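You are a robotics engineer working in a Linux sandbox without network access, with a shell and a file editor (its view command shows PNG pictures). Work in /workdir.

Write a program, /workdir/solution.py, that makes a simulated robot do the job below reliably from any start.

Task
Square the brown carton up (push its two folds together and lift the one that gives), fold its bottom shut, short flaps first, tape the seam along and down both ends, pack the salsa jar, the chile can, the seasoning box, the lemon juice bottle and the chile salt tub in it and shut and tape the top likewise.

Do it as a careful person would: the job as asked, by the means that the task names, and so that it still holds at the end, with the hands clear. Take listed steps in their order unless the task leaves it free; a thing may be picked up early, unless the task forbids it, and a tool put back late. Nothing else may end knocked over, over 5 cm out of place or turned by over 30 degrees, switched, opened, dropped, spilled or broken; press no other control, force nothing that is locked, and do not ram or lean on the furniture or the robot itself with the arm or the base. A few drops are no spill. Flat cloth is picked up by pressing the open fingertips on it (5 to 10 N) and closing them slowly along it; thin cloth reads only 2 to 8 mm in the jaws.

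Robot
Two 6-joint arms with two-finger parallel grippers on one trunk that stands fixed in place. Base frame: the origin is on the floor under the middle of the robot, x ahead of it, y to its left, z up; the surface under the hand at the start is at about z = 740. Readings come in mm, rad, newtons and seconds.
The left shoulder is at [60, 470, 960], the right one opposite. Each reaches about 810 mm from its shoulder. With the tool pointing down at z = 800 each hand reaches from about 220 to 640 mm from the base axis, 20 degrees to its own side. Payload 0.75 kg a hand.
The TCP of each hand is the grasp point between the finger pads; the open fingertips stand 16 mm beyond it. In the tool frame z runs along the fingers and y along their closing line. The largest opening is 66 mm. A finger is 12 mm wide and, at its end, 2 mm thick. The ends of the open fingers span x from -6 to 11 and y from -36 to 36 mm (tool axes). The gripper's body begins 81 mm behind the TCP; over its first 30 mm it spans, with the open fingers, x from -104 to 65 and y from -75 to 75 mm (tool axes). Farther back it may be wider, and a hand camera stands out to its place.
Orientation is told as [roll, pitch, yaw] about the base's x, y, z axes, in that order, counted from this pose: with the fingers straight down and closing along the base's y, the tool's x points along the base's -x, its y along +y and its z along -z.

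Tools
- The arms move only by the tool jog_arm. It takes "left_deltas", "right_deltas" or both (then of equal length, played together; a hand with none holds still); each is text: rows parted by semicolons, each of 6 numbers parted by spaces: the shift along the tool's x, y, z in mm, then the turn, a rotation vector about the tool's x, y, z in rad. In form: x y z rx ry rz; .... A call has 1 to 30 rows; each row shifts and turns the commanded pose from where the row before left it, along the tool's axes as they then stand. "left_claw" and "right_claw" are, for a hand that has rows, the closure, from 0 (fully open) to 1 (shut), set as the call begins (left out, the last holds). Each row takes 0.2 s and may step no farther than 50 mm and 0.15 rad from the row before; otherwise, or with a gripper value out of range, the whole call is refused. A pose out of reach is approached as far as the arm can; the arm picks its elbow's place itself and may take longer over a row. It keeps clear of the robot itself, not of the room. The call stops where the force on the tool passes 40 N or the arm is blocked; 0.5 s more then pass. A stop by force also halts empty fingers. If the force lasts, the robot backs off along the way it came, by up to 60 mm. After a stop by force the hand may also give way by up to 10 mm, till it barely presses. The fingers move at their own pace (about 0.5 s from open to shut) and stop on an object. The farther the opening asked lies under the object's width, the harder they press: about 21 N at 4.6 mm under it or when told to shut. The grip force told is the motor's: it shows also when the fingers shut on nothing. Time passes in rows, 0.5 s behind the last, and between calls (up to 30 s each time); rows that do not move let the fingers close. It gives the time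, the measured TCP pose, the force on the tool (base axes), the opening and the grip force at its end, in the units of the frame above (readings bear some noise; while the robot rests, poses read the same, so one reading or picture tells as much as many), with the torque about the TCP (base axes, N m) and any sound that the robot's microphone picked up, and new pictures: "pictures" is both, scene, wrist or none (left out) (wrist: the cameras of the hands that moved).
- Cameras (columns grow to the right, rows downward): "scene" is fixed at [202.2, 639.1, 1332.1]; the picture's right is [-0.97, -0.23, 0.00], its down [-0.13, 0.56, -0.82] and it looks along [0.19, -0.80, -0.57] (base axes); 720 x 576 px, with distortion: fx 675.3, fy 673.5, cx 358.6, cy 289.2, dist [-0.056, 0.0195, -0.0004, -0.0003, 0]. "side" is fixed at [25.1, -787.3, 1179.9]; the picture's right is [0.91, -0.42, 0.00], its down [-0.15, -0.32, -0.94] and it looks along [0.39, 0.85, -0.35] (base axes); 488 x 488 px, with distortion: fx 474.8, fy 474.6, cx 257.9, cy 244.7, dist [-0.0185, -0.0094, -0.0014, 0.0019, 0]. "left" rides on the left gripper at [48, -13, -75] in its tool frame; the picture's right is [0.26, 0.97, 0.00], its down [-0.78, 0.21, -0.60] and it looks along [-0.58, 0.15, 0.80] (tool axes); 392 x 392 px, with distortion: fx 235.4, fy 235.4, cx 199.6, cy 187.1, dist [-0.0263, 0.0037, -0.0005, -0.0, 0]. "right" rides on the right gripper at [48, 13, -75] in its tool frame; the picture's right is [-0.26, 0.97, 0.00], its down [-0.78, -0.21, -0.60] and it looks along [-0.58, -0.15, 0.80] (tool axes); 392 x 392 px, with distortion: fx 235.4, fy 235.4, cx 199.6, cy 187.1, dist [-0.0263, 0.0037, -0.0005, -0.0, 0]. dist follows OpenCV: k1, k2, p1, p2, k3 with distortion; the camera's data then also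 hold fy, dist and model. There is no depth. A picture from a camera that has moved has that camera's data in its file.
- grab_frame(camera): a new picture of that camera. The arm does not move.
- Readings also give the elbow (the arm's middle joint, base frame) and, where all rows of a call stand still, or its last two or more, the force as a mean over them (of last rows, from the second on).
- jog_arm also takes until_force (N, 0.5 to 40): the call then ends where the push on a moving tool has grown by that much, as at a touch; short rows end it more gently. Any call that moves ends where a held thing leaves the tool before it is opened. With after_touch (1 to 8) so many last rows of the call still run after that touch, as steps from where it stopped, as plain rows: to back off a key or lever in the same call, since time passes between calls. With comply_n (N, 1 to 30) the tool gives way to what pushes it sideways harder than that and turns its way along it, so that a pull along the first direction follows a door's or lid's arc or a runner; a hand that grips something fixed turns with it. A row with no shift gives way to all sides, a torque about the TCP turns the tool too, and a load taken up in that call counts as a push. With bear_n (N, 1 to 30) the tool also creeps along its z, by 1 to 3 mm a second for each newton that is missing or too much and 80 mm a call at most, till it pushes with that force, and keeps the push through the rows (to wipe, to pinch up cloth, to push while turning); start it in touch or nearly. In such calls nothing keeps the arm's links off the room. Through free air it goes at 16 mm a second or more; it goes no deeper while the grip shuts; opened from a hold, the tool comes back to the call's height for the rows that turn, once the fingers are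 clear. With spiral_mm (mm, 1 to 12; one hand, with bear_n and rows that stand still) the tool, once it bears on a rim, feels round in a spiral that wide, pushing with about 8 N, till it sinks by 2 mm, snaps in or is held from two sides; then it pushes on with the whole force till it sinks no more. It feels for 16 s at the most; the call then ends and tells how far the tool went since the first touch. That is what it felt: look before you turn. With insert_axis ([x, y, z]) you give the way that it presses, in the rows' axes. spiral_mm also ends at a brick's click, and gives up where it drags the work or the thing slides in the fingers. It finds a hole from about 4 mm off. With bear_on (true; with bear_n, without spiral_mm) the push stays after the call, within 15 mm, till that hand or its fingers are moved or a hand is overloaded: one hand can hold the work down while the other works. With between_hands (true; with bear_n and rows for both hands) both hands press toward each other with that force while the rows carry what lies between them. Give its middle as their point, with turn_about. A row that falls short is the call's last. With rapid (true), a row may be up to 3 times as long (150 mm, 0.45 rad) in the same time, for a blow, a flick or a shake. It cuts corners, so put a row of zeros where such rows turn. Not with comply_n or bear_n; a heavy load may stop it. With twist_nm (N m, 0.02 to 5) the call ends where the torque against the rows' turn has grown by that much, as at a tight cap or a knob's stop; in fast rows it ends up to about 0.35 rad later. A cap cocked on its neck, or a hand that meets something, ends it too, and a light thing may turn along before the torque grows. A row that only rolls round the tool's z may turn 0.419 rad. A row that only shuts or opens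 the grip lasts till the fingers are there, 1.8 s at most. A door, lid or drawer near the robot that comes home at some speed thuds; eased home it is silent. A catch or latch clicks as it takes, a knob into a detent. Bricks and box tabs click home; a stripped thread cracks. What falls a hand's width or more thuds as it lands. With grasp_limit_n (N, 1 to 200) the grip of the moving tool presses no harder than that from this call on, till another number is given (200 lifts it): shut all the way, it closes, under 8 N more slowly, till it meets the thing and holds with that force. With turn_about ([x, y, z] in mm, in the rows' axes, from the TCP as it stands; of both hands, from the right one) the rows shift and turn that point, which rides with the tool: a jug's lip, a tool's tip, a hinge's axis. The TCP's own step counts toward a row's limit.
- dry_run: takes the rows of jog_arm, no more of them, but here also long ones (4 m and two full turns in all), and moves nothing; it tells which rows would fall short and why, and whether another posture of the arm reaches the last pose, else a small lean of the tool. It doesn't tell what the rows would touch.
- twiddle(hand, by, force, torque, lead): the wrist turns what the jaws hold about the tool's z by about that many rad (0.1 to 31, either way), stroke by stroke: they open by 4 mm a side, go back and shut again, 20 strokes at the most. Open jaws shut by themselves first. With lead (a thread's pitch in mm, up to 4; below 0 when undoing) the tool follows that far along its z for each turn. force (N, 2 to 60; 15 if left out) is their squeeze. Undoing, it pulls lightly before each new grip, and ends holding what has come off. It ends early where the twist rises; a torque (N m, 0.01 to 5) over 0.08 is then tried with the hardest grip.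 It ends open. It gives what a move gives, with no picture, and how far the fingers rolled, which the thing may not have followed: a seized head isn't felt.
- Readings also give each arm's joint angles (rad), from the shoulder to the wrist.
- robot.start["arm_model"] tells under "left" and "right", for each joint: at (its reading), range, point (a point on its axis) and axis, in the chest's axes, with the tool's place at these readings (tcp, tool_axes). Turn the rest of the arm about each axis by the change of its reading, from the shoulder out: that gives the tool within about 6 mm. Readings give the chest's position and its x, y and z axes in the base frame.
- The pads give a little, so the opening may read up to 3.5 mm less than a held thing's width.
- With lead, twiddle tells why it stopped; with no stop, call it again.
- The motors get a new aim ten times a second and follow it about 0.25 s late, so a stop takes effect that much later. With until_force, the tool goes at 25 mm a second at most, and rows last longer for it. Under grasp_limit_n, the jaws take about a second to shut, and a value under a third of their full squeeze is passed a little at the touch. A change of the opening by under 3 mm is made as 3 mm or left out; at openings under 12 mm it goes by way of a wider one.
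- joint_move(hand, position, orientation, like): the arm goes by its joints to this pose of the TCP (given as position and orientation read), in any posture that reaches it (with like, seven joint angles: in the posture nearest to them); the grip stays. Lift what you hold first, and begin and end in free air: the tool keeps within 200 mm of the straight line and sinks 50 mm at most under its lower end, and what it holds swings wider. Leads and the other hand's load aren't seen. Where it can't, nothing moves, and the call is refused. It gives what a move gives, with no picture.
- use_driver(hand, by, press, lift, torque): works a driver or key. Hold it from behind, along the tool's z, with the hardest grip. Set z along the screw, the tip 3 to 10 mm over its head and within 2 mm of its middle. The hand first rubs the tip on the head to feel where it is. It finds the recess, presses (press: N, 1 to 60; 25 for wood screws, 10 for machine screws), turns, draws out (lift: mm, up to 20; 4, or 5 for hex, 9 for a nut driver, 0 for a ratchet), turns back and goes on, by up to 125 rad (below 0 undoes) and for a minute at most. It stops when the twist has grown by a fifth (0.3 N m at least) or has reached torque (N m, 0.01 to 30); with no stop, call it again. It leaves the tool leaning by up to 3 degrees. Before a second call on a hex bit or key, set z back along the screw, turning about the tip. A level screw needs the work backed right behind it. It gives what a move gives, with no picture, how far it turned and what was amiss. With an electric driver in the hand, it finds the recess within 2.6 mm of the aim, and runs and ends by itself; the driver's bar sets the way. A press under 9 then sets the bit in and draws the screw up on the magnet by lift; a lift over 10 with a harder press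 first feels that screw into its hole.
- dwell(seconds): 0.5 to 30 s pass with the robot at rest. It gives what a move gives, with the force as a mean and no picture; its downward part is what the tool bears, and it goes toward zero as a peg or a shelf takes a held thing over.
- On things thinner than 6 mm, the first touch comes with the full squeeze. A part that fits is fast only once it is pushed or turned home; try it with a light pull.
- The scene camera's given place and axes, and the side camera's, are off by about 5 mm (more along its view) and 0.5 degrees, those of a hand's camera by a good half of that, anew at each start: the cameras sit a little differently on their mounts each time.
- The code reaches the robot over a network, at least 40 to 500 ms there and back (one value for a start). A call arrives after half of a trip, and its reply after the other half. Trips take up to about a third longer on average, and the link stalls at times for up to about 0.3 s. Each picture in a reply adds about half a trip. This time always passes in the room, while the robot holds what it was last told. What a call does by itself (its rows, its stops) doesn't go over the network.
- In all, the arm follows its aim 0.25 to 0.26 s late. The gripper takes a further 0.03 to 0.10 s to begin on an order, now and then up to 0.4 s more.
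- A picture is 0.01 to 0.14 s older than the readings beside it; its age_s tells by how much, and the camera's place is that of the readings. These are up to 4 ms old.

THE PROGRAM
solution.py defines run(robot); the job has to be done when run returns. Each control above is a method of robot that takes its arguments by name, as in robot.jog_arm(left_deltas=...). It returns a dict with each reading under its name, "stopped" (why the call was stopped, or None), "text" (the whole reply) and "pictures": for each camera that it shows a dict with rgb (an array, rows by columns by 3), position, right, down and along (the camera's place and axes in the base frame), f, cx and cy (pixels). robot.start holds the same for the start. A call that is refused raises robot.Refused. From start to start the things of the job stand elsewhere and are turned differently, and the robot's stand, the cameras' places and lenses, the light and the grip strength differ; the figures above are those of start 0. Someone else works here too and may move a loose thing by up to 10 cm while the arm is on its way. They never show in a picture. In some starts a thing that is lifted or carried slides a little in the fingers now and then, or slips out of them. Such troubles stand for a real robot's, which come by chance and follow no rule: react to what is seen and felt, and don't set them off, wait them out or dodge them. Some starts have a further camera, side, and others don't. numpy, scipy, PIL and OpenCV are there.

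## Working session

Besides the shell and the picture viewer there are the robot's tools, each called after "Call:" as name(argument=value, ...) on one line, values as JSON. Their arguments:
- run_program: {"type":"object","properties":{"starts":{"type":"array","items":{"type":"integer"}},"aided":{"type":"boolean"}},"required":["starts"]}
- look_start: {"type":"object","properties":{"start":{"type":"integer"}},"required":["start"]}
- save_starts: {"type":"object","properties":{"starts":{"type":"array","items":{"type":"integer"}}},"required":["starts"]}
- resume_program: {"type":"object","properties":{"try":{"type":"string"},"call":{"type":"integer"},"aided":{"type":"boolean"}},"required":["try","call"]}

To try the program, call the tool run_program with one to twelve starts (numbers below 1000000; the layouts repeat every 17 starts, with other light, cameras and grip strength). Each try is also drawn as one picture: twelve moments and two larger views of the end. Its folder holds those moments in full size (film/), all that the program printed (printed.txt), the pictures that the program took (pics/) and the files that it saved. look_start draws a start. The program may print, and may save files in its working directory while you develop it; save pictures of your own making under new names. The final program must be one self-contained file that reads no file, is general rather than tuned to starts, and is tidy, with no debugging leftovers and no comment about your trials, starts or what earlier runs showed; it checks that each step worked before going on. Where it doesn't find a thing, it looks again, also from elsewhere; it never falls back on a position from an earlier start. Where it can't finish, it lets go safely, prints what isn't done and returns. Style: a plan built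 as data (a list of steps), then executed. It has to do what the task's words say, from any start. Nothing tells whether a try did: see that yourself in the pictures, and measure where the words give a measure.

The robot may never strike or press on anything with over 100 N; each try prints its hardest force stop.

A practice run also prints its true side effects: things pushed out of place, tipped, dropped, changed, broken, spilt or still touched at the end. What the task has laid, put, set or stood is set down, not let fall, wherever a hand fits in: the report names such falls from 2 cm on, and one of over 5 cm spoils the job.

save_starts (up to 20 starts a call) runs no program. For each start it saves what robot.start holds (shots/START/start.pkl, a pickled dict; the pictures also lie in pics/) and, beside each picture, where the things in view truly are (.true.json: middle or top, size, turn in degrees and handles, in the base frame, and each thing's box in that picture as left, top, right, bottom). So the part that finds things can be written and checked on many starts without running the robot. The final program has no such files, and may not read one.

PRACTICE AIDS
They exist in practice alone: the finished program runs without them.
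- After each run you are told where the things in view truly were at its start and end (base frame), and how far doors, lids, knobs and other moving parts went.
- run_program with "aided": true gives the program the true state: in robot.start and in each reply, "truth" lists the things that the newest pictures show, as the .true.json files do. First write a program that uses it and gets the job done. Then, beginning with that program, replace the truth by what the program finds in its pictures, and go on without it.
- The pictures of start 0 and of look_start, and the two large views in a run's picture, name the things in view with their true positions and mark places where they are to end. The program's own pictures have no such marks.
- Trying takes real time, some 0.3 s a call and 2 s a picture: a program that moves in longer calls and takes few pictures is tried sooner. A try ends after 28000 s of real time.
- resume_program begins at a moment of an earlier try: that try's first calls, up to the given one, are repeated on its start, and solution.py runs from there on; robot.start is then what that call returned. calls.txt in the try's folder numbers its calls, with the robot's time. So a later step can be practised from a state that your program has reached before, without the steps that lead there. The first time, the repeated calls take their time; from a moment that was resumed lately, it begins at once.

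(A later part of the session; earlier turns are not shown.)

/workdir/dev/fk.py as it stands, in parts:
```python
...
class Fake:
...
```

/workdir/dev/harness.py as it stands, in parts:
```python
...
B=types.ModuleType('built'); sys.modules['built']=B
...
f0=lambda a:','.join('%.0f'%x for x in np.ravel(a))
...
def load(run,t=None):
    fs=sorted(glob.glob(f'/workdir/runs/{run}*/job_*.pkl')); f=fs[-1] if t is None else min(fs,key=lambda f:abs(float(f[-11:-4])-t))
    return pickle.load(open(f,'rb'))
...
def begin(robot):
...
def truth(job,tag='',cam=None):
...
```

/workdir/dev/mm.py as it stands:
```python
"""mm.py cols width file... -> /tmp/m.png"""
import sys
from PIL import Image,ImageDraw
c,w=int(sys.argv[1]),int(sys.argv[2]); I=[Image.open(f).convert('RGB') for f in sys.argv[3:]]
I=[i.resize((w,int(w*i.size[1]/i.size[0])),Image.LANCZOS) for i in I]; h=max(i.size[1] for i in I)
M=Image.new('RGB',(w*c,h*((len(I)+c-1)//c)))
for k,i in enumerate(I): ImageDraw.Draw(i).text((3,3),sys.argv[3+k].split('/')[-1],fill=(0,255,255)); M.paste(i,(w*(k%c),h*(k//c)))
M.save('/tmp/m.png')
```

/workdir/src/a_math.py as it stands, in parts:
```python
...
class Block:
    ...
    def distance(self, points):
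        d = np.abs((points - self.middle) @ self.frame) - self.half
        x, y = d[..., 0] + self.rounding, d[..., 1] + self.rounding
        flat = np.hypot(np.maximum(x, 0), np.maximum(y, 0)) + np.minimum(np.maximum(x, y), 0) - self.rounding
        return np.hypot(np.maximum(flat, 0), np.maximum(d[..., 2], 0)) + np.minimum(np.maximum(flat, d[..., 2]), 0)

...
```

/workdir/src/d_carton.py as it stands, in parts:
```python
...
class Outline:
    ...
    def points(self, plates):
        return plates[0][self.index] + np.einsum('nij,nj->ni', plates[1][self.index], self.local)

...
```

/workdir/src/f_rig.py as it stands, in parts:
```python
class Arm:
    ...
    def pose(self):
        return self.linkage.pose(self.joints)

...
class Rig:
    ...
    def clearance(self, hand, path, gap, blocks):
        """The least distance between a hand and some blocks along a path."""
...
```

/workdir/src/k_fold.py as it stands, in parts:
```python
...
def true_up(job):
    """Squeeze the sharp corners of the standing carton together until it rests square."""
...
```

View /workdir/runs/119_start13/film.png

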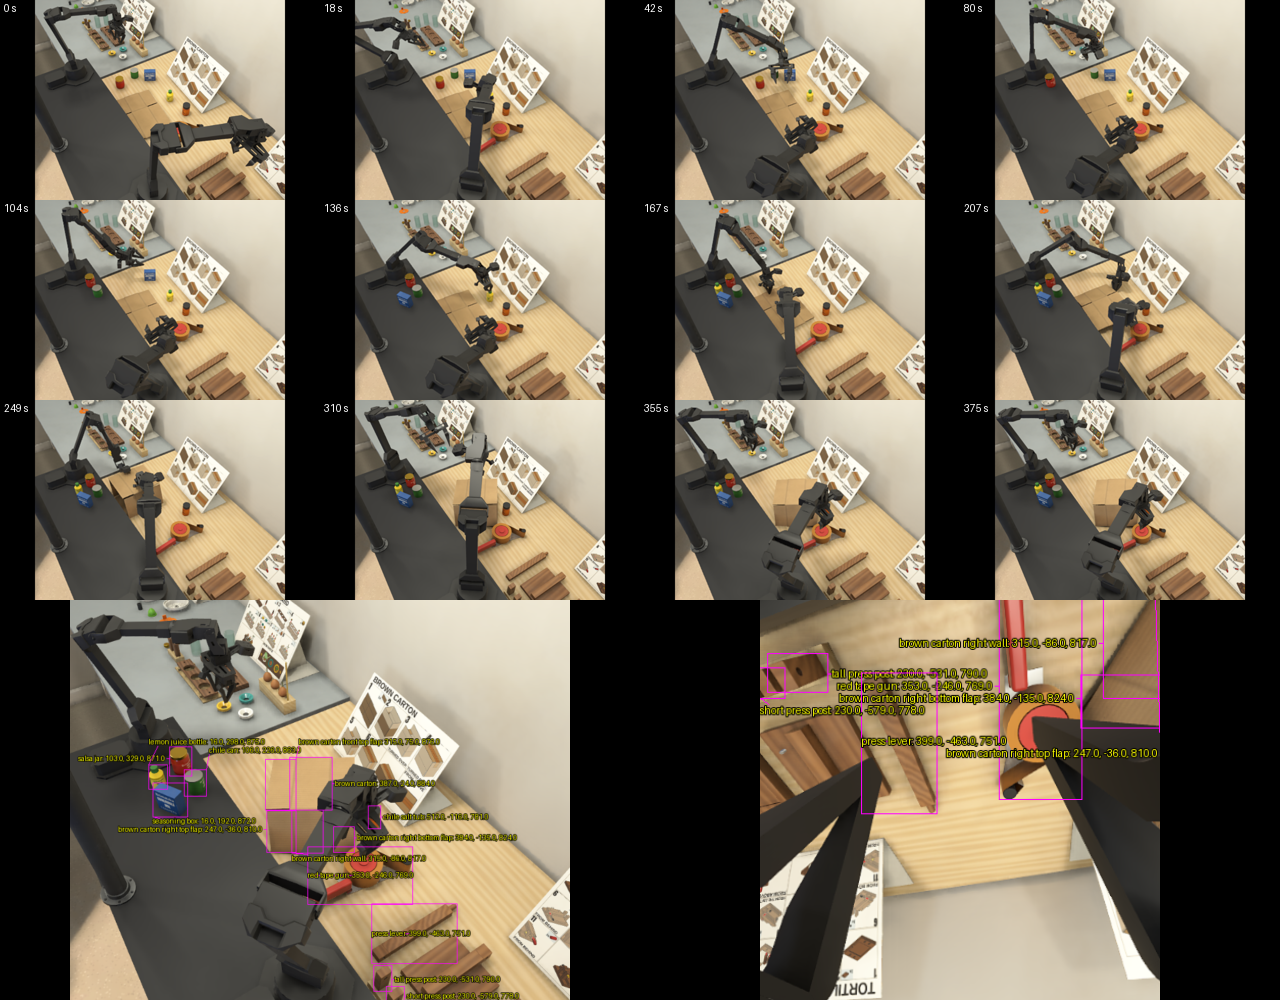

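```bash
cd /workdir && cat dev/lg.py dev/sp.py; timeout 100 python3 dev/lg.py 119_start13 259 305 "red tape gun"; timeout 100 python3 dev/sp.py 119_start13 258 306 4 480; sed -n 140,175p runs/119_start13/calls.txt | tr '\n' ';'
```

```text
"""true tip places from a run's log: python3 dev/lg.py RUN_start T0 T1"""
exec(open('/workdir/dev/fk.py').read())
run=sys.argv[1]; job,k,T=load(run); L=pickle.load(open(glob.glob(f'/workdir/runs/{run}*/log.pkl')[0],'rb'))
for n,kw,r in L:
    if 'time_s' in r and float(sys.argv[2])<=r['time_s']<=float(sys.argv[3]):
        o=f"{r['time_s']:.1f} {n[:4]}"
        if n=='grab_frame':
            c=[t for t in r.get('truth') or [] if t['name']==(sys.argv[4] if len(sys.argv)>4 else 'brown carton')]; o+=f" {kw['camera']} "+(f"{f0(c[0]['centre'])} y{c[0]['yaw']:.0f}" if c else '')
        for h in HANDS:
            if h+'_deltas' in kw:
                a=job.arms[h]; a.note(r); o+=f" |{h[0]}{kw[h+'_deltas'].count(';')+1} "+(f"{f0(a.tip())}" if a.gap<20 else f"{f0(a.tip(-a.gap/2-1))} / {f0(a.tip(a.gap/2+1))}")+f" F{f0(a.force)} g{a.gap:.0f}"
        print(o)
"""pictures by time: python3 dev/sp.py RUN_start T0 T1 [cols width] -> /tmp/m.png, with truth"""
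exec(open('/workdir/dev/fk.py').read())
from PIL import Image
def seen(run,t0,t1): return [p for f in sorted(glob.glob(f'/workdir/runs/{run}*/seen_*')) if float(f[-11:-4])>=t0 for p in pickle.load(open(f,'rb')) if t0<=p.time<=t1]
if __name__=='__main__' and 'sp.py' in sys.argv[0]:
    fs=[]
    for i,p in enumerate(seen(sys.argv[1],float(sys.argv[2]),float(sys.argv[3]))):
        f=f'/tmp/{p.time:.0f}{p.camera}.png'; Image.fromarray(p.rgb).save(f); fs.append(f); c=p.truth.get('brown carton')
        print(f[5:-4],c and (f0(c['centre']),c['yaw']),' '.join(f"{''.join(x[0] for x in n.split()[2:4]).upper()}={t['now']:.0f}" for n,t in sorted(p.truth.items()) if 'flap' in n))
    os.system(f"python3 /workdir/dev/mm.py {' '.join(sys.argv[4:6]) or '4 380'} "+' '.join(fs))
259.7 jog_ |l9 319,307,1018 / 321,249,1054 F1,1,-4 g66 |r9 317,-64,1017 / 319,-11,1058 F2,3,-5 g66
265.4 jog_ |l16 270,296,1043 / 270,364,1043 F-4,4,-6 g66 |r16 188,94,935 / 159,95,873 F-1,1,4 g66
266.4 jog_ |r1 193,91,935 / 165,92,874 F-0,11,-4 g66
267.4 jog_ |r1 193,93,935 / 164,94,874 F-1,1,-6 g66
269.2 jog_ |r5 244,120,919 / 215,121,858 F-0,-12,3 g66
270.7 jog_ |r2 230,123,892 F0,-11,4 g4
276.9 jog_ |r27 378,-46,991 F5,8,17 g2
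278.5 jog_ |r4 380,-41,988 F8,11,25 g2
279.9 jog_ |r1 405,-54,959 / 353,-54,958 F1,2,7 g50
281.5 jog_ |r4 406,-81,1015 / 354,-81,1014 F2,1,-6 g50
283.6 jog_ |l6 301,91,1110 / 300,144,1068 F-3,2,0 g66 |r6 332,-123,1130 / 285,-170,1114 F2,2,-5 g66
288.4 jog_ |l12 205,73,931 / 244,113,931 F0,-1,4 g54 |r12 444,-138,936 / 405,-177,935 F-1,-2,3 g54
290.2 jog_ |l4 224,48,887 / 263,88,887 F-2,7,3 g54 |r4 414,-115,883 / 375,-155,884 F1,1,3 g54
295.3 jog_ |l21 231,64,885 / 269,105,886 F0,-10,-5 g54 |r21 387,-67,878 / 349,-109,880 F15,10,-6 g54
297.5 jog_ |l6 196,98,931 / 233,140,932 F3,-8,-2 g54 |r6 426,-99,926 / 389,-141,927 F-1,-0,-6 g54
301.4 jog_ |l15 291,77,1130 / 228,91,1108 F-6,7,-7 g66 |r15 417,-121,1080 / 359,-157,1085 F2,1,-5 g66
304.2 jog_ |l4 283,96,1186 / 220,110,1164 F0,0,-7 g66 |r4 337,-105,1178 / 290,-152,1163 F8,10,7 g66
260left ('325,147,742', -91.0) BB=0 BT=0 LB=0 LT=0 RB=-0 RT=-0
260right ('325,147,742', -91.0) BB=0 BT=0 LB=0 LT=0 RB=-0 RT=-0
284left ('254,-19,864', -80.0) BB=-1 FB=0 LB=0 LT=0 RB=-0 RT=1
284right ('254,-19,864', -80.0) BB=-1 FB=0 LB=0 LT=0 RB=-0 RT=1
301left ('387,24,884', -126.0) BB=-14 FB=-1 FT=1 LB=0 LT=0 RB=0 RT=1
301right ('387,24,884', -126.0) BB=-14 FB=-1 FT=1 LB=0 LT=0 RB=0 RT=1
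304left ('387,24,884', -126.0) FB=-1 FT=1 LB=0 LT=0 RB=0 RT=1
304right ('387,24,884', -126.0) FB=-1 FT=1 LB=0 LT=0 RB=0 RT=1
304scene ('387,24,884', -126.0) FB=-1 FT=1 LB=0 LT=0 RB=0 RT=1
304side ('387,24,884', -126.0) FB=-1 FT=1 LB=0 LT=0 RB=0 RT=1
140 243.0 s jog_arm;141 247.2 s jog_arm;142 248.5 s jog_arm;143 251.1 s jog_arm;144 253.1 s jog_arm;145 255.5 s jog_arm;146 257.1 s jog_arm;147 259.7 s jog_arm;148 260.0 s grab_frame;149 260.4 s grab_frame;150 261.2 s grab_frame;151 265.4 s jog_arm;152 266.4 s jog_arm;153 267.4 s jog_arm;154 269.2 s jog_arm;155 270.7 s jog_arm;156 276.9 s jog_arm;157 278.5 s jog_arm;158 279.9 s jog_arm;159 281.5 s jog_arm;160 283.6 s jog_arm;161 283.9 s grab_frame;162 284.3 s grab_frame;163 285.0 s grab_frame;164 288.4 s jog_arm;165 290.2 s jog_arm;166 295.3 s jog_arm;167 297.5 s jog_arm;168 301.4 s jog_arm;169 301.6 s grab_frame;170 302.0 s grab_frame;171 304.2 s jog_arm;172 304.5 s grab_frame;173 304.9 s grab_frame;174 305.3 s grab_frame;175 305.8 s grab_frame;
```

View /tmp/m.png

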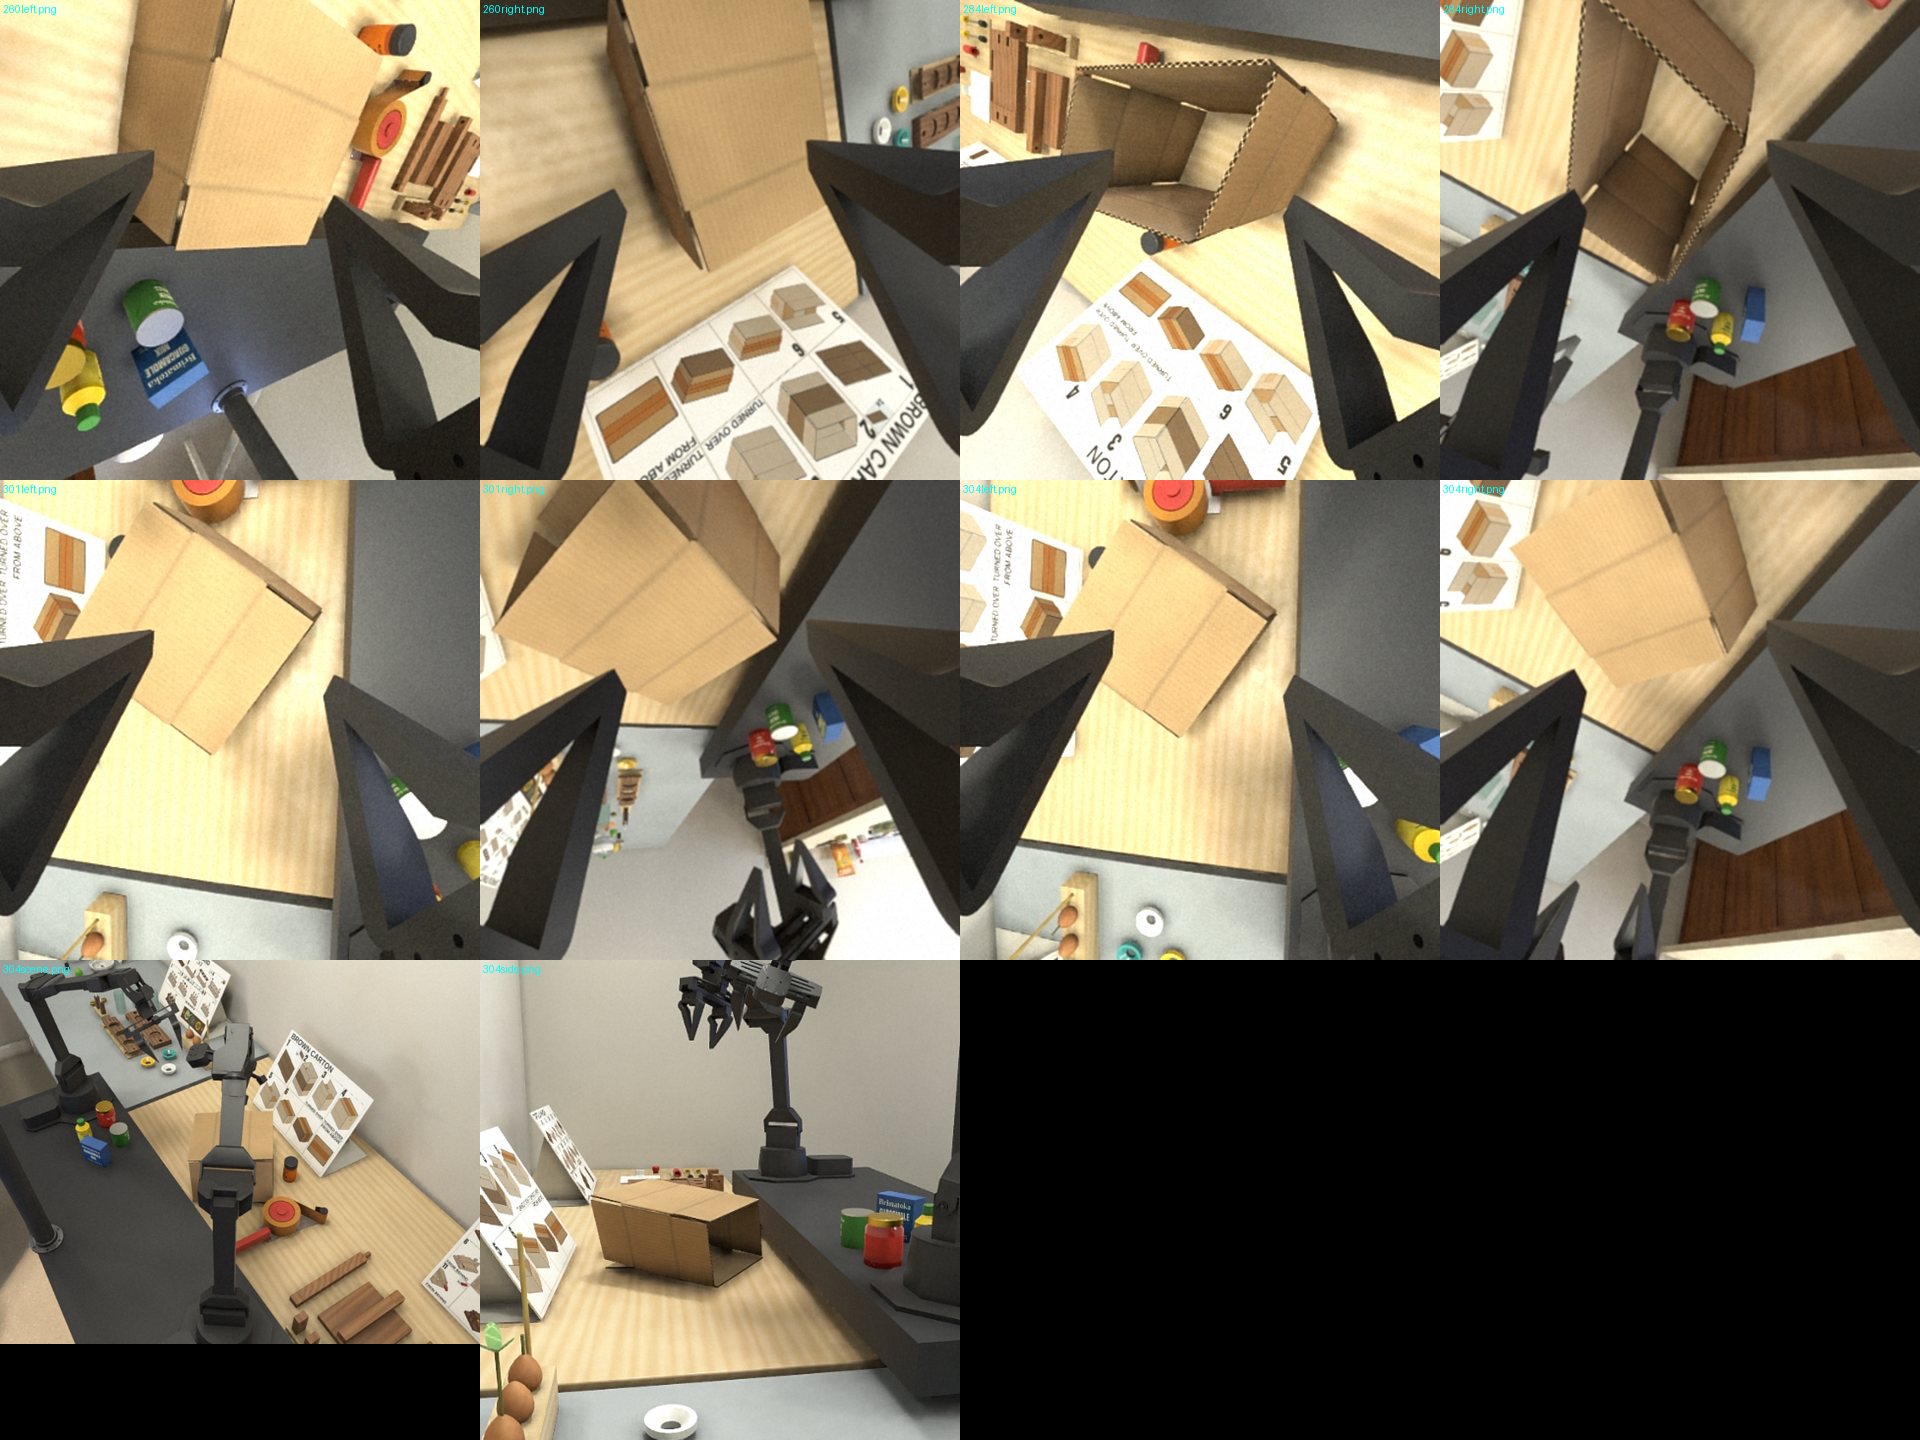

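```bash
cd /workdir && for r in "119_start12 978 998" "119_start11 1031 1069" "119_start10 940 975" "118_start9 899 936" "119_start10 464 500"; do echo == $r; timeout 100 python3 dev/lg.py $r | grep -v "grab right"; done; cat > solution.py <<'E'
import sys; sys.path.insert(0,'/workdir/dev')
from harness import *
def run(robot):
    job,k=begin(robot)
    go=B.Rig.go
    def split(s,*st,**kw):
        for one in st: r=go(s,one,**kw); job.watch=HANDS; truth(job,'  ','side')
        return r
    B.Rig.go=split
    B.true_up(job); truth(job,'end','scene')
E
```

```text
== 119_start12 978 998
978.6 jog_ |r8 230,-243,1003 / 294,-265,1004 F7,1,2 g66
984.4 jog_ |l19 372,141,864 / 412,102,864 F-6,5,1 g54 |r19 241,-141,865 / 201,-102,865 F-2,-7,2 g54
986.1 jog_ |l4 352,121,819 / 392,82,819 F0,0,4 g54 |r4 258,-121,823 / 219,-82,823 F-4,-6,4 g54
992.4 jog_ |l28 208,52,819 / 253,86,819 F-2,12,4 g54 |r28 425,-44,822 / 383,-81,822 F-12,-12,2 g54
993.5 jog_ |l6 208,52,820 / 253,86,819 F1,-1,-1 g54 |r6 425,-44,823 / 384,-82,823 F-12,-8,2 g54
995.4 jog_ |l5 272,75,992 / 296,128,958 F-0,-0,-6 g66 |r5 360,-49,989 / 300,-80,995 F1,1,-6 g66
996.8 join
== 119_start11 1031 1069
1031.5 jog_ |r8 214,-239,1005 / 278,-262,1006 F7,-1,1 g66
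1036.4 jog_ |l16 381,137,869 / 418,94,869 F-11,8,-0 g54 |r16 219,-139,859 / 183,-96,858 F-3,-7,2 g54
1037.9 jog_ |l4 358,118,821 / 394,75,821 F2,-1,4 g54 |r4 244,-117,821 / 208,-75,821 F-3,-6,4 g54
1044.1 jog_ |l27 205,39,821 / 246,78,821 F-3,10,4 g54 |r27 427,-45,821 / 386,-83,820 F-12,-11,2 g54
1046.0 jog_ |l6 171,74,866 / 212,113,866 F2,-9,-6 g54 |r6 454,-78,858 / 413,-116,857 F2,2,-7 g54
1047.8 jog_ |l5 219,109,1038 / 235,166,1004 F1,-3,-5 g66 |r5 397,-75,1043 / 339,-111,1047 F-0,0,-5 g66
1050.3 jog_ |l5 272,295,1046 / 271,363,1045 F1,-2,-6 g66
1053.4 jog_ |r11 209,-104,868 / 171,-63,869 F2,8,-3 g54
1056.7 jog_ |l13 427,98,860 / 465,57,860 F-15,9,0 g54
1058.3 jog_ |l4 397,77,821 / 434,36,820 F2,-1,4 g54 |r4 230,-83,825 / 193,-42,825 F-2,-7,3 g54
1064.6 jog_ |l28 237,76,819 / 276,117,819 F-2,11,2 g54 |r28 386,-69,822 / 348,-110,821 F-12,-8,2 g54
1066.5 jog_ |l6 201,107,863 / 240,147,863 F3,-9,-5 g54 |r6 420,-103,863 / 381,-143,863 F2,1,-6 g54
1068.3 jog_ |l5 215,112,1034 / 231,169,1000 F1,-2,-6 g66 |r5 419,-123,1014 / 362,-159,1018 F2,-0,-6 g66
== 119_start10 940 975
940.2 jog_ |r8 210,-222,1004 / 274,-244,1006 F8,1,3 g66
944.5 jog_ |l16 369,152,866 / 406,110,866 F-10,7,1 g54 |r16 227,-136,859 / 190,-94,857 F-3,-7,2 g54
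945.9 jog_ |l4 349,132,822 / 387,91,823 F1,-1,4 g54 |r4 244,-109,821 / 206,-68,821 F-2,-6,4 g54
951.9 jog_ |l27 205,39,821 / 245,78,821 F-2,10,3 g54 |r27 423,-43,819 / 383,-82,819 F-12,-11,1 g54
953.8 jog_ |l6 169,72,866 / 208,111,865 F3,-10,-4 g54 |r6 456,-78,857 / 416,-117,858 F2,2,-6 g54
955.4 jog_ |l5 221,109,1040 / 237,166,1006 F-1,-2,-6 g66 |r5 393,-75,1041 / 335,-111,1047 F3,4,-5 g66
957.5 jog_ |l5 272,293,1044 / 272,361,1043 F1,-1,-6 g66
960.3 jog_ |r11 203,-100,870 / 166,-58,870 F2,10,-2 g54
963.5 jog_ |l13 421,99,860 / 459,58,860 F-15,11,0 g54
964.9 jog_ |l4 397,77,824 / 434,35,824 F2,-0,4 g54 |r4 230,-81,825 / 193,-38,826 F-2,-6,7 g54
971.0 jog_ |l27 241,71,822 / 280,112,822 F-3,8,2 g54 |r27 388,-72,819 / 349,-112,819 F-11,-8,1 g54
973.0 jog_ |l6 203,103,867 / 241,143,867 F4,-9,-5 g54 |r6 422,-107,860 / 383,-147,861 F2,2,-6 g54
974.7 jog_ |l5 218,111,1037 / 234,167,1004 F-1,-0,-6 g66 |r5 422,-124,1013 / 364,-160,1017 F3,3,-4 g66
== 118_start9 899 936
899.4 jog_ |r4 350,-269,974 / 340,-228,1027 F-8,-1,-1 g66
904.8 jog_ |l19 364,151,864 / 405,113,864 F-12,6,-0 g54 |r19 233,-146,863 / 191,-109,863 F1,6,-3 g54
906.3 jog_ |l4 341,128,821 / 382,89,821 F2,-1,5 g54 |r4 255,-119,823 / 214,-81,823 F-3,-6,4 g54
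912.4 jog_ |l27 201,35,822 / 240,76,821 F-1,11,2 g54 |r27 424,-37,821 / 385,-77,822 F-12,-11,1 g54
914.3 jog_ |l6 164,67,866 / 202,108,866 F2,-10,-4 g54 |r6 455,-66,860 / 417,-106,861 F4,2,-7 g54
916.0 jog_ |l5 219,106,1042 / 236,163,1008 F1,-2,-6 g66 |r5 392,-74,1045 / 334,-108,1050 F8,8,0 g66
918.5 jog_ |l5 273,297,1043 / 273,365,1043 F1,-2,-7 g66
921.5 jog_ |r11 211,-115,868 / 171,-75,869 F2,10,-2 g54
924.7 jog_ |l13 411,105,864 / 450,65,864 F-14,10,0 g54
926.2 jog_ |l4 391,82,820 / 430,43,820 F3,-2,3 g54 |r4 230,-87,820 / 190,-48,820 F-2,-6,4 g54
932.4 jog_ |l27 241,70,820 / 279,111,819 F-3,11,2 g54 |r27 388,-72,818 / 349,-112,819 F-10,-10,-0 g54
934.3 jog_ |l6 203,99,868 / 241,140,867 F4,-9,-4 g54 |r6 418,-101,859 / 380,-141,860 F1,1,-6 g54
936.0 jog_ |l5 218,107,1042 / 235,164,1007 F-0,-2,-6 g66 |r5 420,-121,1015 / 362,-156,1019 F1,2,-5 g66
== 119_start10 464 500
464.6 jog_ |r8 219,-222,1069 / 283,-245,1070 F5,2,4 g66
469.6 jog_ |l19 377,177,935 / 415,136,936 F-11,6,-2 g54 |r19 241,-109,926 / 203,-68,925 F-2,-8,2 g54
471.0 jog_ |l4 354,155,889 / 392,115,889 F2,-1,4 g54 |r4 259,-86,887 / 220,-45,887 F-2,-8,1 g54
477.3 jog_ |l28 203,35,888 / 244,74,888 F-3,10,0 g54 |r28 422,-40,886 / 381,-78,886 F-11,-10,-1 g54
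479.1 jog_ |l6 170,70,934 / 210,108,933 F2,-10,-2 g54 |r6 455,-72,928 / 415,-111,928 F-3,-1,-5 g54
480.7 jog_ |l5 201,122,1089 / 260,154,1085 F0,-1,-6 g66 |r5 422,-123,1079 / 365,-159,1083 F2,0,-5 g66
484.3 jog_ |r12 268,-364,1045 / 268,-296,1046 F7,5,5 g66
486.7 jog_ |l9 419,106,929 / 457,65,928 F-17,10,-2 g54
488.7 jog_ |r7 206,-106,932 / 167,-65,931 F-0,1,5 g54
490.1 jog_ |l4 396,85,889 / 434,44,889 F3,-1,4 g54 |r4 230,-90,888 / 191,-49,888 F-2,-7,2 g54
496.4 jog_ |l28 240,72,890 / 280,110,890 F-2,8,0 g54 |r28 387,-75,888 / 346,-114,888 F-10,-7,-1 g54
498.2 jog_ |l6 205,107,934 / 246,146,934 F3,-8,-2 g54 |r6 420,-109,926 / 380,-147,926 F2,2,-7 g54
499.9 jog_ |l5 221,109,1106 / 238,166,1072 F1,-2,-5 g66 |r5 402,-110,1095 / 386,-171,1069 F3,1,-5 g66
```

Call:
resume_program(try="119_start13", call=160, aided=true)

```text
start 13: the program crashed; ended at 319 s after 37 calls; force stops 0; side effects: kit salsa is still touched; kit chiles is still touched; kit mix is still touched; kit juice is still touched; picture: runs/120_start13/film.png
truly, at the start (base frame, mm): brown carton middle [293.0, 91.0, 742.0], turned -96.0 degrees; salsa jar middle [285.0, 310.0, 778.0], turned 124.0 degrees; brown carton inside top [246.0, 96.0, 813.0], turned -96.0 degrees; chile can middle [414.0, 347.0, 770.0], turned -179.0 degrees; seasoning box middle [489.0, 265.0, 779.0], turned 150.0 degrees; lemon juice bottle middle [494.0, 31.0, 782.0], turned -63.0 degrees; chile salt tub middle [511.0, -116.0, 781.0], turned -100.0 degrees; pressing plate middle [396.0, -607.0, 762.0], turned -90.0 degrees; tall press post middle [230.0, -627.0, 790.0], turned -90.0 degrees; tall press post middle [230.0, -531.0, 790.0], turned -90.0 degrees; short press post middle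 [230.0, -579.0, 778.0], turned -90.0 degrees; short press post middle [230.0, -675.0, 778.0], turned -90.0 degrees; press lever middle [399.0, -463.0, 751.0], turned -90.0 degrees; bamboo stake middle [592.0, 520.0, 852.0], turned -90.0 degrees; post holder middle [230.0, -603.0, 750.0], turned -90.0 degrees; white pit collar middle [441.0, 580.0, 749.0], turned -90.0 degrees
truly, at the end (base frame, mm): brown carton middle [342.0, 17.0, 890.0], turned -115.0 degrees; salsa jar middle [103.0, 329.0, 871.0], turned 33.0 degrees; chile can middle [106.0, 226.0, 863.0], turned 62.0 degrees; seasoning box middle [16.0, 192.0, 872.0], turned -60.0 degrees; lemon juice bottle middle [16.0, 298.0, 875.0], turned -3.0 degrees; chile salt tub middle [512.0, -117.0, 781.0], turned -100.0 degrees; brown carton front top flap middle [262.0, 55.0, 881.0], turned to 1.2 degrees (shut 90.0, open 0.0); brown carton front bottom flap middle [422.0, -20.0, 899.0], turned to -1.2 degrees (shut 90.0, open 0.0); brown carton right bottom flap middle [372.0, -133.0, 829.0], turned to 0.1 degrees (shut 90.0, open 0.0); brown carton right wall middle [295.0, -97.0, 821.0], turned to 76.2 degrees (shut 90.0, open 0.0); brown carton left top flap middle [310.0, 132.0, 812.0], turned to 0.4 degrees (shut 90.0, open 0.0); brown carton left wall middle [387.0, 96.0, 820.0], turned to 76.2 degrees (shut 90.0, open 0.0); brown carton right top flap middle [219.0, -60.0, 813.0], turned to 1.2 degrees (shut 90.0, open 0.0); brown carton left bottom flap middle [463.0, 60.0, 828.0], turned to 0.0 degrees (shut 90.0, open 0.0); red tape gun middle [353.0, -246.0, 769.0], turned -3.0 degrees
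truly, parts that move: brown carton left wall turns from 90 (shut) to 0 (open) degrees: 2 at the start, 2 to 135 on the way, 76.2 at the end; brown carton left top flap turns from 90 (shut) to 0 (open) degrees: 0 at the start, 0 to 0.6 on the way, 0.4 at the end; brown carton left bottom flap turns from 90 (shut) to 0 (open) degrees: 0 at the start, 0 to 0 on the way, 0 at the end; brown carton front top flap turns from 90 (shut) to 0 (open) degrees: 0 at the start, -0.1 to 5.5 on the way, 1.2 at the end; brown carton front bottom flap turns from 90 (shut) to 0 (open) degrees: 0 at the start, -1.2 to 0.2 on the way, -1.2 at the end; brown carton back top flap turns from 90 (shut) to 0 (open) degrees: 0 at the start, -8.9 to 1.8 on the way, 1.7 at the end; brown carton back wall turns from 90 (shut) to 0 (open) degrees: 178 at the start, 45 to 178 on the way, 103.8 at the end; brown carton back bottom flap turns from 90 (shut) to 0 (open) degrees: 0 at the start, -19.8 to 0.6 on the way, -16.8 at the end
state 119_start13/job_00283.6.npy 0.0
   t=288 C 373,-5,918 y-106 t154 a=71 BB=-20 |l tip 243,70,886 d3,1,2 F-2,7,2 g54 |r tip 394,-135,884 d5,0,4 F2,0,4 g54
   t=290 C 369,2,918 y-107 t154 a=71 BB=-20 |l tip 258,58,885 d2,1,2 F-3,7,2 g54 |r tip 382,-124,880 d4,2,7 F15,7,-5 g54
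   t=292 C 369,2,918 y-107 t154 a=71 BB=-20 |l tip 258,57,886 d2,2,1 F-3,7,2 g54 |r tip 382,-124,881 d4,2,6 F14,7,-4 g54
   t=293 C 371,5,916 y-107 t154 a=69 BB=-20 |l tip 255,56,886 d1,2,1 F-1,8,2 g54 |r tip 385,-116,885 d3,3,3 F-12,-7,1 g54
   t=295 C 368,23,914 y-107 t154 a=66 BB=-20 |l tip 254,45,886 d-0,2,1 F0,9,2 g54 |r tip 384,-97,883 d3,1,4 F-14,-10,1 g54
   t=297 C 362,34,913 y-107 t154 a=66 BB=-20 |l tip 257,39,886 d-0,2,2 F-0,8,2 g54 |r tip 379,-86,883 d3,2,4 F-16,-9,1 g54
   t=298 C 359,42,912 y-108 t155 a=65 BB=-20 |l tip 258,39,886 d0,1,1 F-1,9,2 g54 |r tip 374,-78,882 d4,2,5 F-16,-11,-0 g54
   t=300 C 359,44,908 y-109 t159 a=66 BB=-18 |l tip 257,43,883 d1,2,5 F0,-9,-5 g54 |r tip 372,-75,880 d4,2,8 F18,11,-3 g54
   t=301 C 358,47,907 y-109 t159 a=66 BB=-18 |l tip 256,47,882 d1,2,5 F0,-11,-5 g54 |r tip 371,-73,877 d4,3,11 F19,13,-4 g54
   t=303 C 357,45,907 y-110 t160 a=67 BB=-18 |l tip 253,57,883 d1,1,5 F0,-11,-5 g54 |r tip 370,-73,877 d4,1,11 F20,13,-5 g54
   t=304 C 359,35,908 y-111 t161 a=69 BB=-18 |l tip 252,70,884 d-1,2,3 F0,-10,-5 g54 |r tip 372,-81,878 d3,2,10 F18,11,-5 g54
   t=306 C 359,27,909 y-114 t161 a=70 BB=-18 |l tip 251,86,885 d-0,1,3 F0,-10,-4 g54 |r tip 369,-88,880 d4,1,8 F15,9,-5 g54
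   t=308 C 366,19,909 y-114 t160 a=71 BB=-18 |l tip 238,98,885 d-0,1,3 F4,-8,-5 g54 |r tip 382,-99,884 d3,0,4 F-13,-7,0 g54
   t=310 C 342,17,890 y-115 t175 a=76 BB=-17 |l tip 215,119,931 d-0,0,1 F3,-9,-3 g54 |r tip 405,-119,924 d4,-0,9 F2,1,-6 g54
  fit t=314 0.14 n663 False
  fit t=317 0.15 n1447 False
Traceback (most recent call last):
  File "solution.py", line 10, in run
    B.true_up(job); truth(job,'end','scene')
    ~~~~~~~~~^^^^^
  File "/workdir/src/k_fold.py", line 118, in true_up
    job.observe({'walls': (60, 104)})
    ~~~~~~~~~~~^^^^^^^^^^^^^^^^^^^^^^
  File "/workdir/src/h_job.py", line 75, in observe
    raise Trouble('the carton is not where it should be')
built.Trouble: the carton is not where it should be
```

```bash
cd /workdir && sed -n '/def blocks/,/^    def [a-z]*(self.*/p' src/d_carton.py; cat dev/fk.py; cat > /tmp/a.py <<'E'
exec(open('/workdir/dev/fk.py').read())
J=load('119_start13',283.6); job=J[0]
rob=Fake(13,J); job,k=begin(rob)
play=B.Rig.play
def show(s,paths,claw=None,push=None,**o):
    bl=s.things['carton']
    for h,p in paths.items():
        print(h,o,' '.join('%.0f'%s.clearance(h,[q],54,bl) for q in p))
        if 'rapid' in o:
            for q in p:
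                P=s.arms[h].points(q,54); d=np.min([b.distance(P) for b in bl],0); i=d.argmin(); pl,F=s.arms[h].linkage.pose(q)
                print('   ',f0(pl),'z',f0(100*F[:,2]),'x',f0(100*F[:,0]),'near',f0(P[i]),f0((P[i]-pl)@F),'%.0f'%d[i],f0(100*q))
    return play(s,paths,claw,push,**o)
B.Rig.play=show
B.Job.observe=lambda *a,**k:sys.exit()
B.true_up(job)
E
timeout 100 python3 /tmp/a.py
```

```text
    def blocks(self):
        return [Block(middle, half, frame) for middle, frame, half in zip(*self.plates())]

    def plates(self):
"""kinematic stand-in for checking reach and routes"""
import sys; sys.path.insert(0,'/workdir/dev')
from harness import *
class Fake:
    fake=1
    class Refused(Exception): pass
    def __init__(s,n,job=None):
        s.start=pickle.load(open(f'/workdir/shots/{n%17}/start.pkl','rb')); s.r=dict(s.start); s.K={h:Linkage(h,s.start) for h in HANDS}
        s.q={h:np.array(s.r[h+'_joint angles'])[Linkage.JOINTS] for h in HANDS}; s.sag=np.array([0,-15,-7,0,0,0])/1e3
        if job:
            s.job=job; s.q={h:a.read for h,a in job[0].arms.items()}
            for h,a in job[0].arms.items(): s.r[h+'_joint angles']=list(np.insert(a.read,2,0)); s.r[h+'_finger_gap']=a.gap; a.told=a.read+s.sag
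            s.start=dict(s.r)
    def jog_arm(s,**k):
        for h in HANDS:
            if h+'_deltas' in k:
                q=s.q[h]+s.sag; P=s.K[h].pose(q); rows=k[h+'_deltas'].split(';'); m=3 if k.get('rapid') else 1
                for row in rows:
                    v=np.array(row.split(),float); assert norm(v[:3])<=50*m and norm(v[3:])<=.15*m; P=shifted(P,v); q=s.K[h].nearest(P,q)
                s.q[h]=q-s.sag; s.r[h+'_joint angles']=list(np.insert(s.q[h],2,0))
                if h+'_claw' in k: s.r[h+'_finger_gap']=66*(1-k[h+'_claw'])
        s.r['time_s']+=.2*len(rows)+.7; return dict(s.r)
    def joint_move(s,**k): return dict(s.r)
    def dwell(s,seconds): s.r['time_s']+=seconds; return dict(s.r)
    def grab_frame(s,camera): s.r['time_s']+=.4; return dict(pictures=s.r['pictures'])
left {'rapid': True} 92 72 57 49 45 43 45 59 27 18 25 25
    293,129,1075 z -15,-50,-85 x -99,10,11 near 298,143,1047 -6,27,16 92 74,-1,163,51,129,58
    285,133,1055 z -3,-41,-91 x -99,10,-1 near 276,103,1051 6,-27,16 72 84,-5,170,32,120,65
    279,136,1042 z 10,-34,-93 x -98,13,-15 near 269,105,1035 6,-29,16 57 93,-8,177,14,111,73
    273,137,1035 z 23,-31,-92 x -94,19,-30 near 264,106,1026 6,-29,16 49 102,-12,184,-5,103,80
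    266,133,1035 z 36,-31,-88 x -86,26,-44 near 256,103,1023 6,-29,16 45 111,-16,191,-23,94,87
    256,126,1039 z 46,-35,-81 x -75,33,-57 near 245,97,1025 6,-29,16 43 121,-20,198,-42,85,94
    240,115,1045 z 53,-43,-73 x -62,40,-68 near 227,87,1031 6,-29,16 45 130,-23,205,-60,76,102
    216,102,1053 z 55,-54,-64 x -46,45,-77 near 203,77,1038 6,-27,16 59 139,-27,213,-79,68,109
    223,99,1018 z 58,-53,-63 x -45,43,-78 near 211,73,1003 6,-27,16 27 139,-21,220,-98,61,132
    223,98,982 z 58,-53,-62 x -45,43,-78 near 216,68,976 -6,-27,16 18 139,-14,227,-117,54,154
    216,102,943 z 55,-54,-64 x -46,45,-77 near 209,71,937 -6,-27,16 25 139,-8,235,-137,47,177
    216,102,943 z 55,-54,-64 x -46,45,-77 near 209,71,937 -6,-27,16 25 139,-8,235,-137,47,177
right {'rapid': True} 91 51 12 -1 25 25
    327,-142,1088 z -5,17,-98 x 73,-67,-15 near 308,-158,1070 -0,27,16 91 81,16,129,15,160,-156
    351,-140,1047 z -22,21,-95 x 71,-64,-31 near 369,-120,1031 6,-27,16 51 71,28,127,31,162,-169
    375,-143,1010 z -37,29,-88 x 65,-59,-47 near 399,-122,996 9,-32,9 12 60,41,125,47,164,-181
    402,-152,975 z -49,40,-78 x 56,-54,-63 near 409,-122,965 -6,-27,16 -1 50,54,123,63,165,-194
    430,-165,943 z -55,54,-64 x 46,-45,-77 near 437,-135,937 -6,-27,16 25 39,66,121,79,167,-206
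    430,-165,943 z -55,54,-64 x 46,-45,-77 near 437,-135,937 -6,-27,16 25 39,66,121,79,167,-206
left {} 20 16 11 7
right {} 20 16 11 7
left {} 3 -0 -2 -2 -2 -2 -2 -2 -1 -2 -1 -2 -1 -2 -2 -2 -1 -1 -1 -1 -1
right {} 3 -0 -2 -2 -2 -2 -2 -1 -2 -2 -2 -2 -2 -1 -2 -2 -2 -2 -1 -2 -2
left {} 4 10 15 21 29 37
right {} -2 -2 -1 -2 -1 -2
```

```bash
cd /workdir && cat > /tmp/a.py <<'E'
exec(open('/workdir/dev/fk.py').read())
J=load('119_start13',283.6); job=J[0]
rob=Fake(13,J); job,k=begin(rob)
cl=B.Rig.clearance; rt=B.Rig.route
def route(s,hand,pose,gap,pace,blocks):
    def c(s,h,p,g,b):
        v=cl(s,h,p,g,b); print(h,len(p),g,'%.0f'%v,'%.0f'%cl(s,h,p,54,b)); return v
    B.Rig.clearance=c
    r=rt(s,hand,pose,gap,pace,blocks); B.Rig.clearance=cl; return r
B.Rig.route=route
B.Job.observe=lambda *a,**k:sys.exit()
B.true_up(job)
E
timeout 100 python3 /tmp/a.py; cat src/d_carton.py | sed -n 1,70p
```

```text
left 2 66.1 30 25
left 18 66.1 -2 -1
left 18 66.1 0 2
left 20 66.1 23 18
right 2 66.1 -5 -5
right 9 66.1 -5 -5
CARD = 3.7
LONG, SHORT = 210.0, 140.0
FLOOR_Z = TABLE_Z + 2 * CARD
WALLS = ('front', 'right', 'back', 'left')
FLAPS = [f'{wall} {end}' for end in ('bottom', 'top') for wall in WALLS]
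LEDGE_PLATE = (LEDGE.middle[None], LEDGE.frame[None], LEDGE.half[None])


class Carton:
    """The carton as twelve plates.

    Its own axes: x along the front wall to the right, y toward the top flaps, z from the front wall to the back.
    Its origin is the middle of the tube. Angles are in degrees: 'walls' is 90 when squared, a flap 90 when shut.
    """

    def __init__(self, middle, frame, angles):
        self.middle, self.frame, self.angles = np.array(middle, float), frame, {**dict.fromkeys(FLAPS, 0.0), **angles}

    def changed(self, changes):
        """The carton with 'x', 'y', 'z', 'roll', 'pitch', 'yaw' (base axes) or its angles changed by so much."""
        angles = {name: angle + changes.get(name, 0.0) for name, angle in self.angles.items()}
        x, _, z = self.frame.T
        shear = (mix(x, z, angles['walls']) - mix(x, z, self.angles['walls'])) * SHORT / 2
        shift, swing = ([changes.get(name, 0.0) for name in names] for names in ('xyz', ('roll', 'pitch', 'yaw')))
        return Carton(self.middle + shift + shear, turn(rad(swing)) @ self.frame, angles)

    def set(self, angles):
        return self.changed({name: angle - self.angles[name] for name, angle in angles.items()})

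    def blocks(self):
        return [Block(middle, half, frame) for middle, frame, half in zip(*self.plates())]

    def plates(self):
        """Middles, axes (along the hinge, away from it, outward) and half sizes of walls and flaps."""
        x, y, z = self.frame.T
        slant = mix(x, z, self.angles['walls'])
        middles, frames, halves = [], [], []
        for along, length, offset in ((x, LONG, -slant * SHORT / 2), (slant, SHORT, x * LONG / 2),
                                      (-x, LONG, slant * SHORT / 2), (-slant, SHORT, -x * LONG / 2)):
            out = -cross(along, y)
            middles.append(self.middle + offset + out * CARD / 2)
            frames.append(np.column_stack([along, y, out]))
            halves.append((length / 2, 53.0 if length == LONG else 49.0, CARD / 2))
        for k, name in enumerate(FLAPS):
            along, _, out = frames[k % 4].T
            way = y if k >= 4 else -y
            angle = self.angles[name]
            away = mix(way, -out, angle)
            middles.append(middles[k % 4] + way * halves[k % 4][1] + away * 35.5)
            frames.append(np.column_stack([along, away, mix(out, way, angle)]))
            halves.append((halves[k % 4][0] - 3.0, 35.0, CARD / 2))
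        return np.array(middles), np.array(frames), np.array(halves)


def flat_carton(middle, yaw):
    along = heading(yaw)
    height = TABLE_Z + CARD + SHORT / 2 * np.sin(rad(2.0))
    return Carton(level(middle) + height * UP, axes(UP, x=along), {'walls': 2.0})


def hidden(points, eye, plates, shrink=0.4):
    """Which points lie behind a plate, seen from the eye."""
    middles, frames, halves = plates
    start = np.einsum('pij,pni->pnj', frames, points[None] - middles[:, None])
    ray = np.einsum('pij,pi->pj', frames, eye - middles)[:, None] - start
    ray[np.abs(ray) < 1e-9] = 1e-9
    half = (halves - shrink)[:, None]
    a, b = (-half - start) / ray, (half - start) / ray
    enter, leave = np.minimum(a, b).max(-1), np.maximum(a, b).min(-1)
    return ((enter < leave) & (leave > 0) & (enter < 1)).any(0)
```

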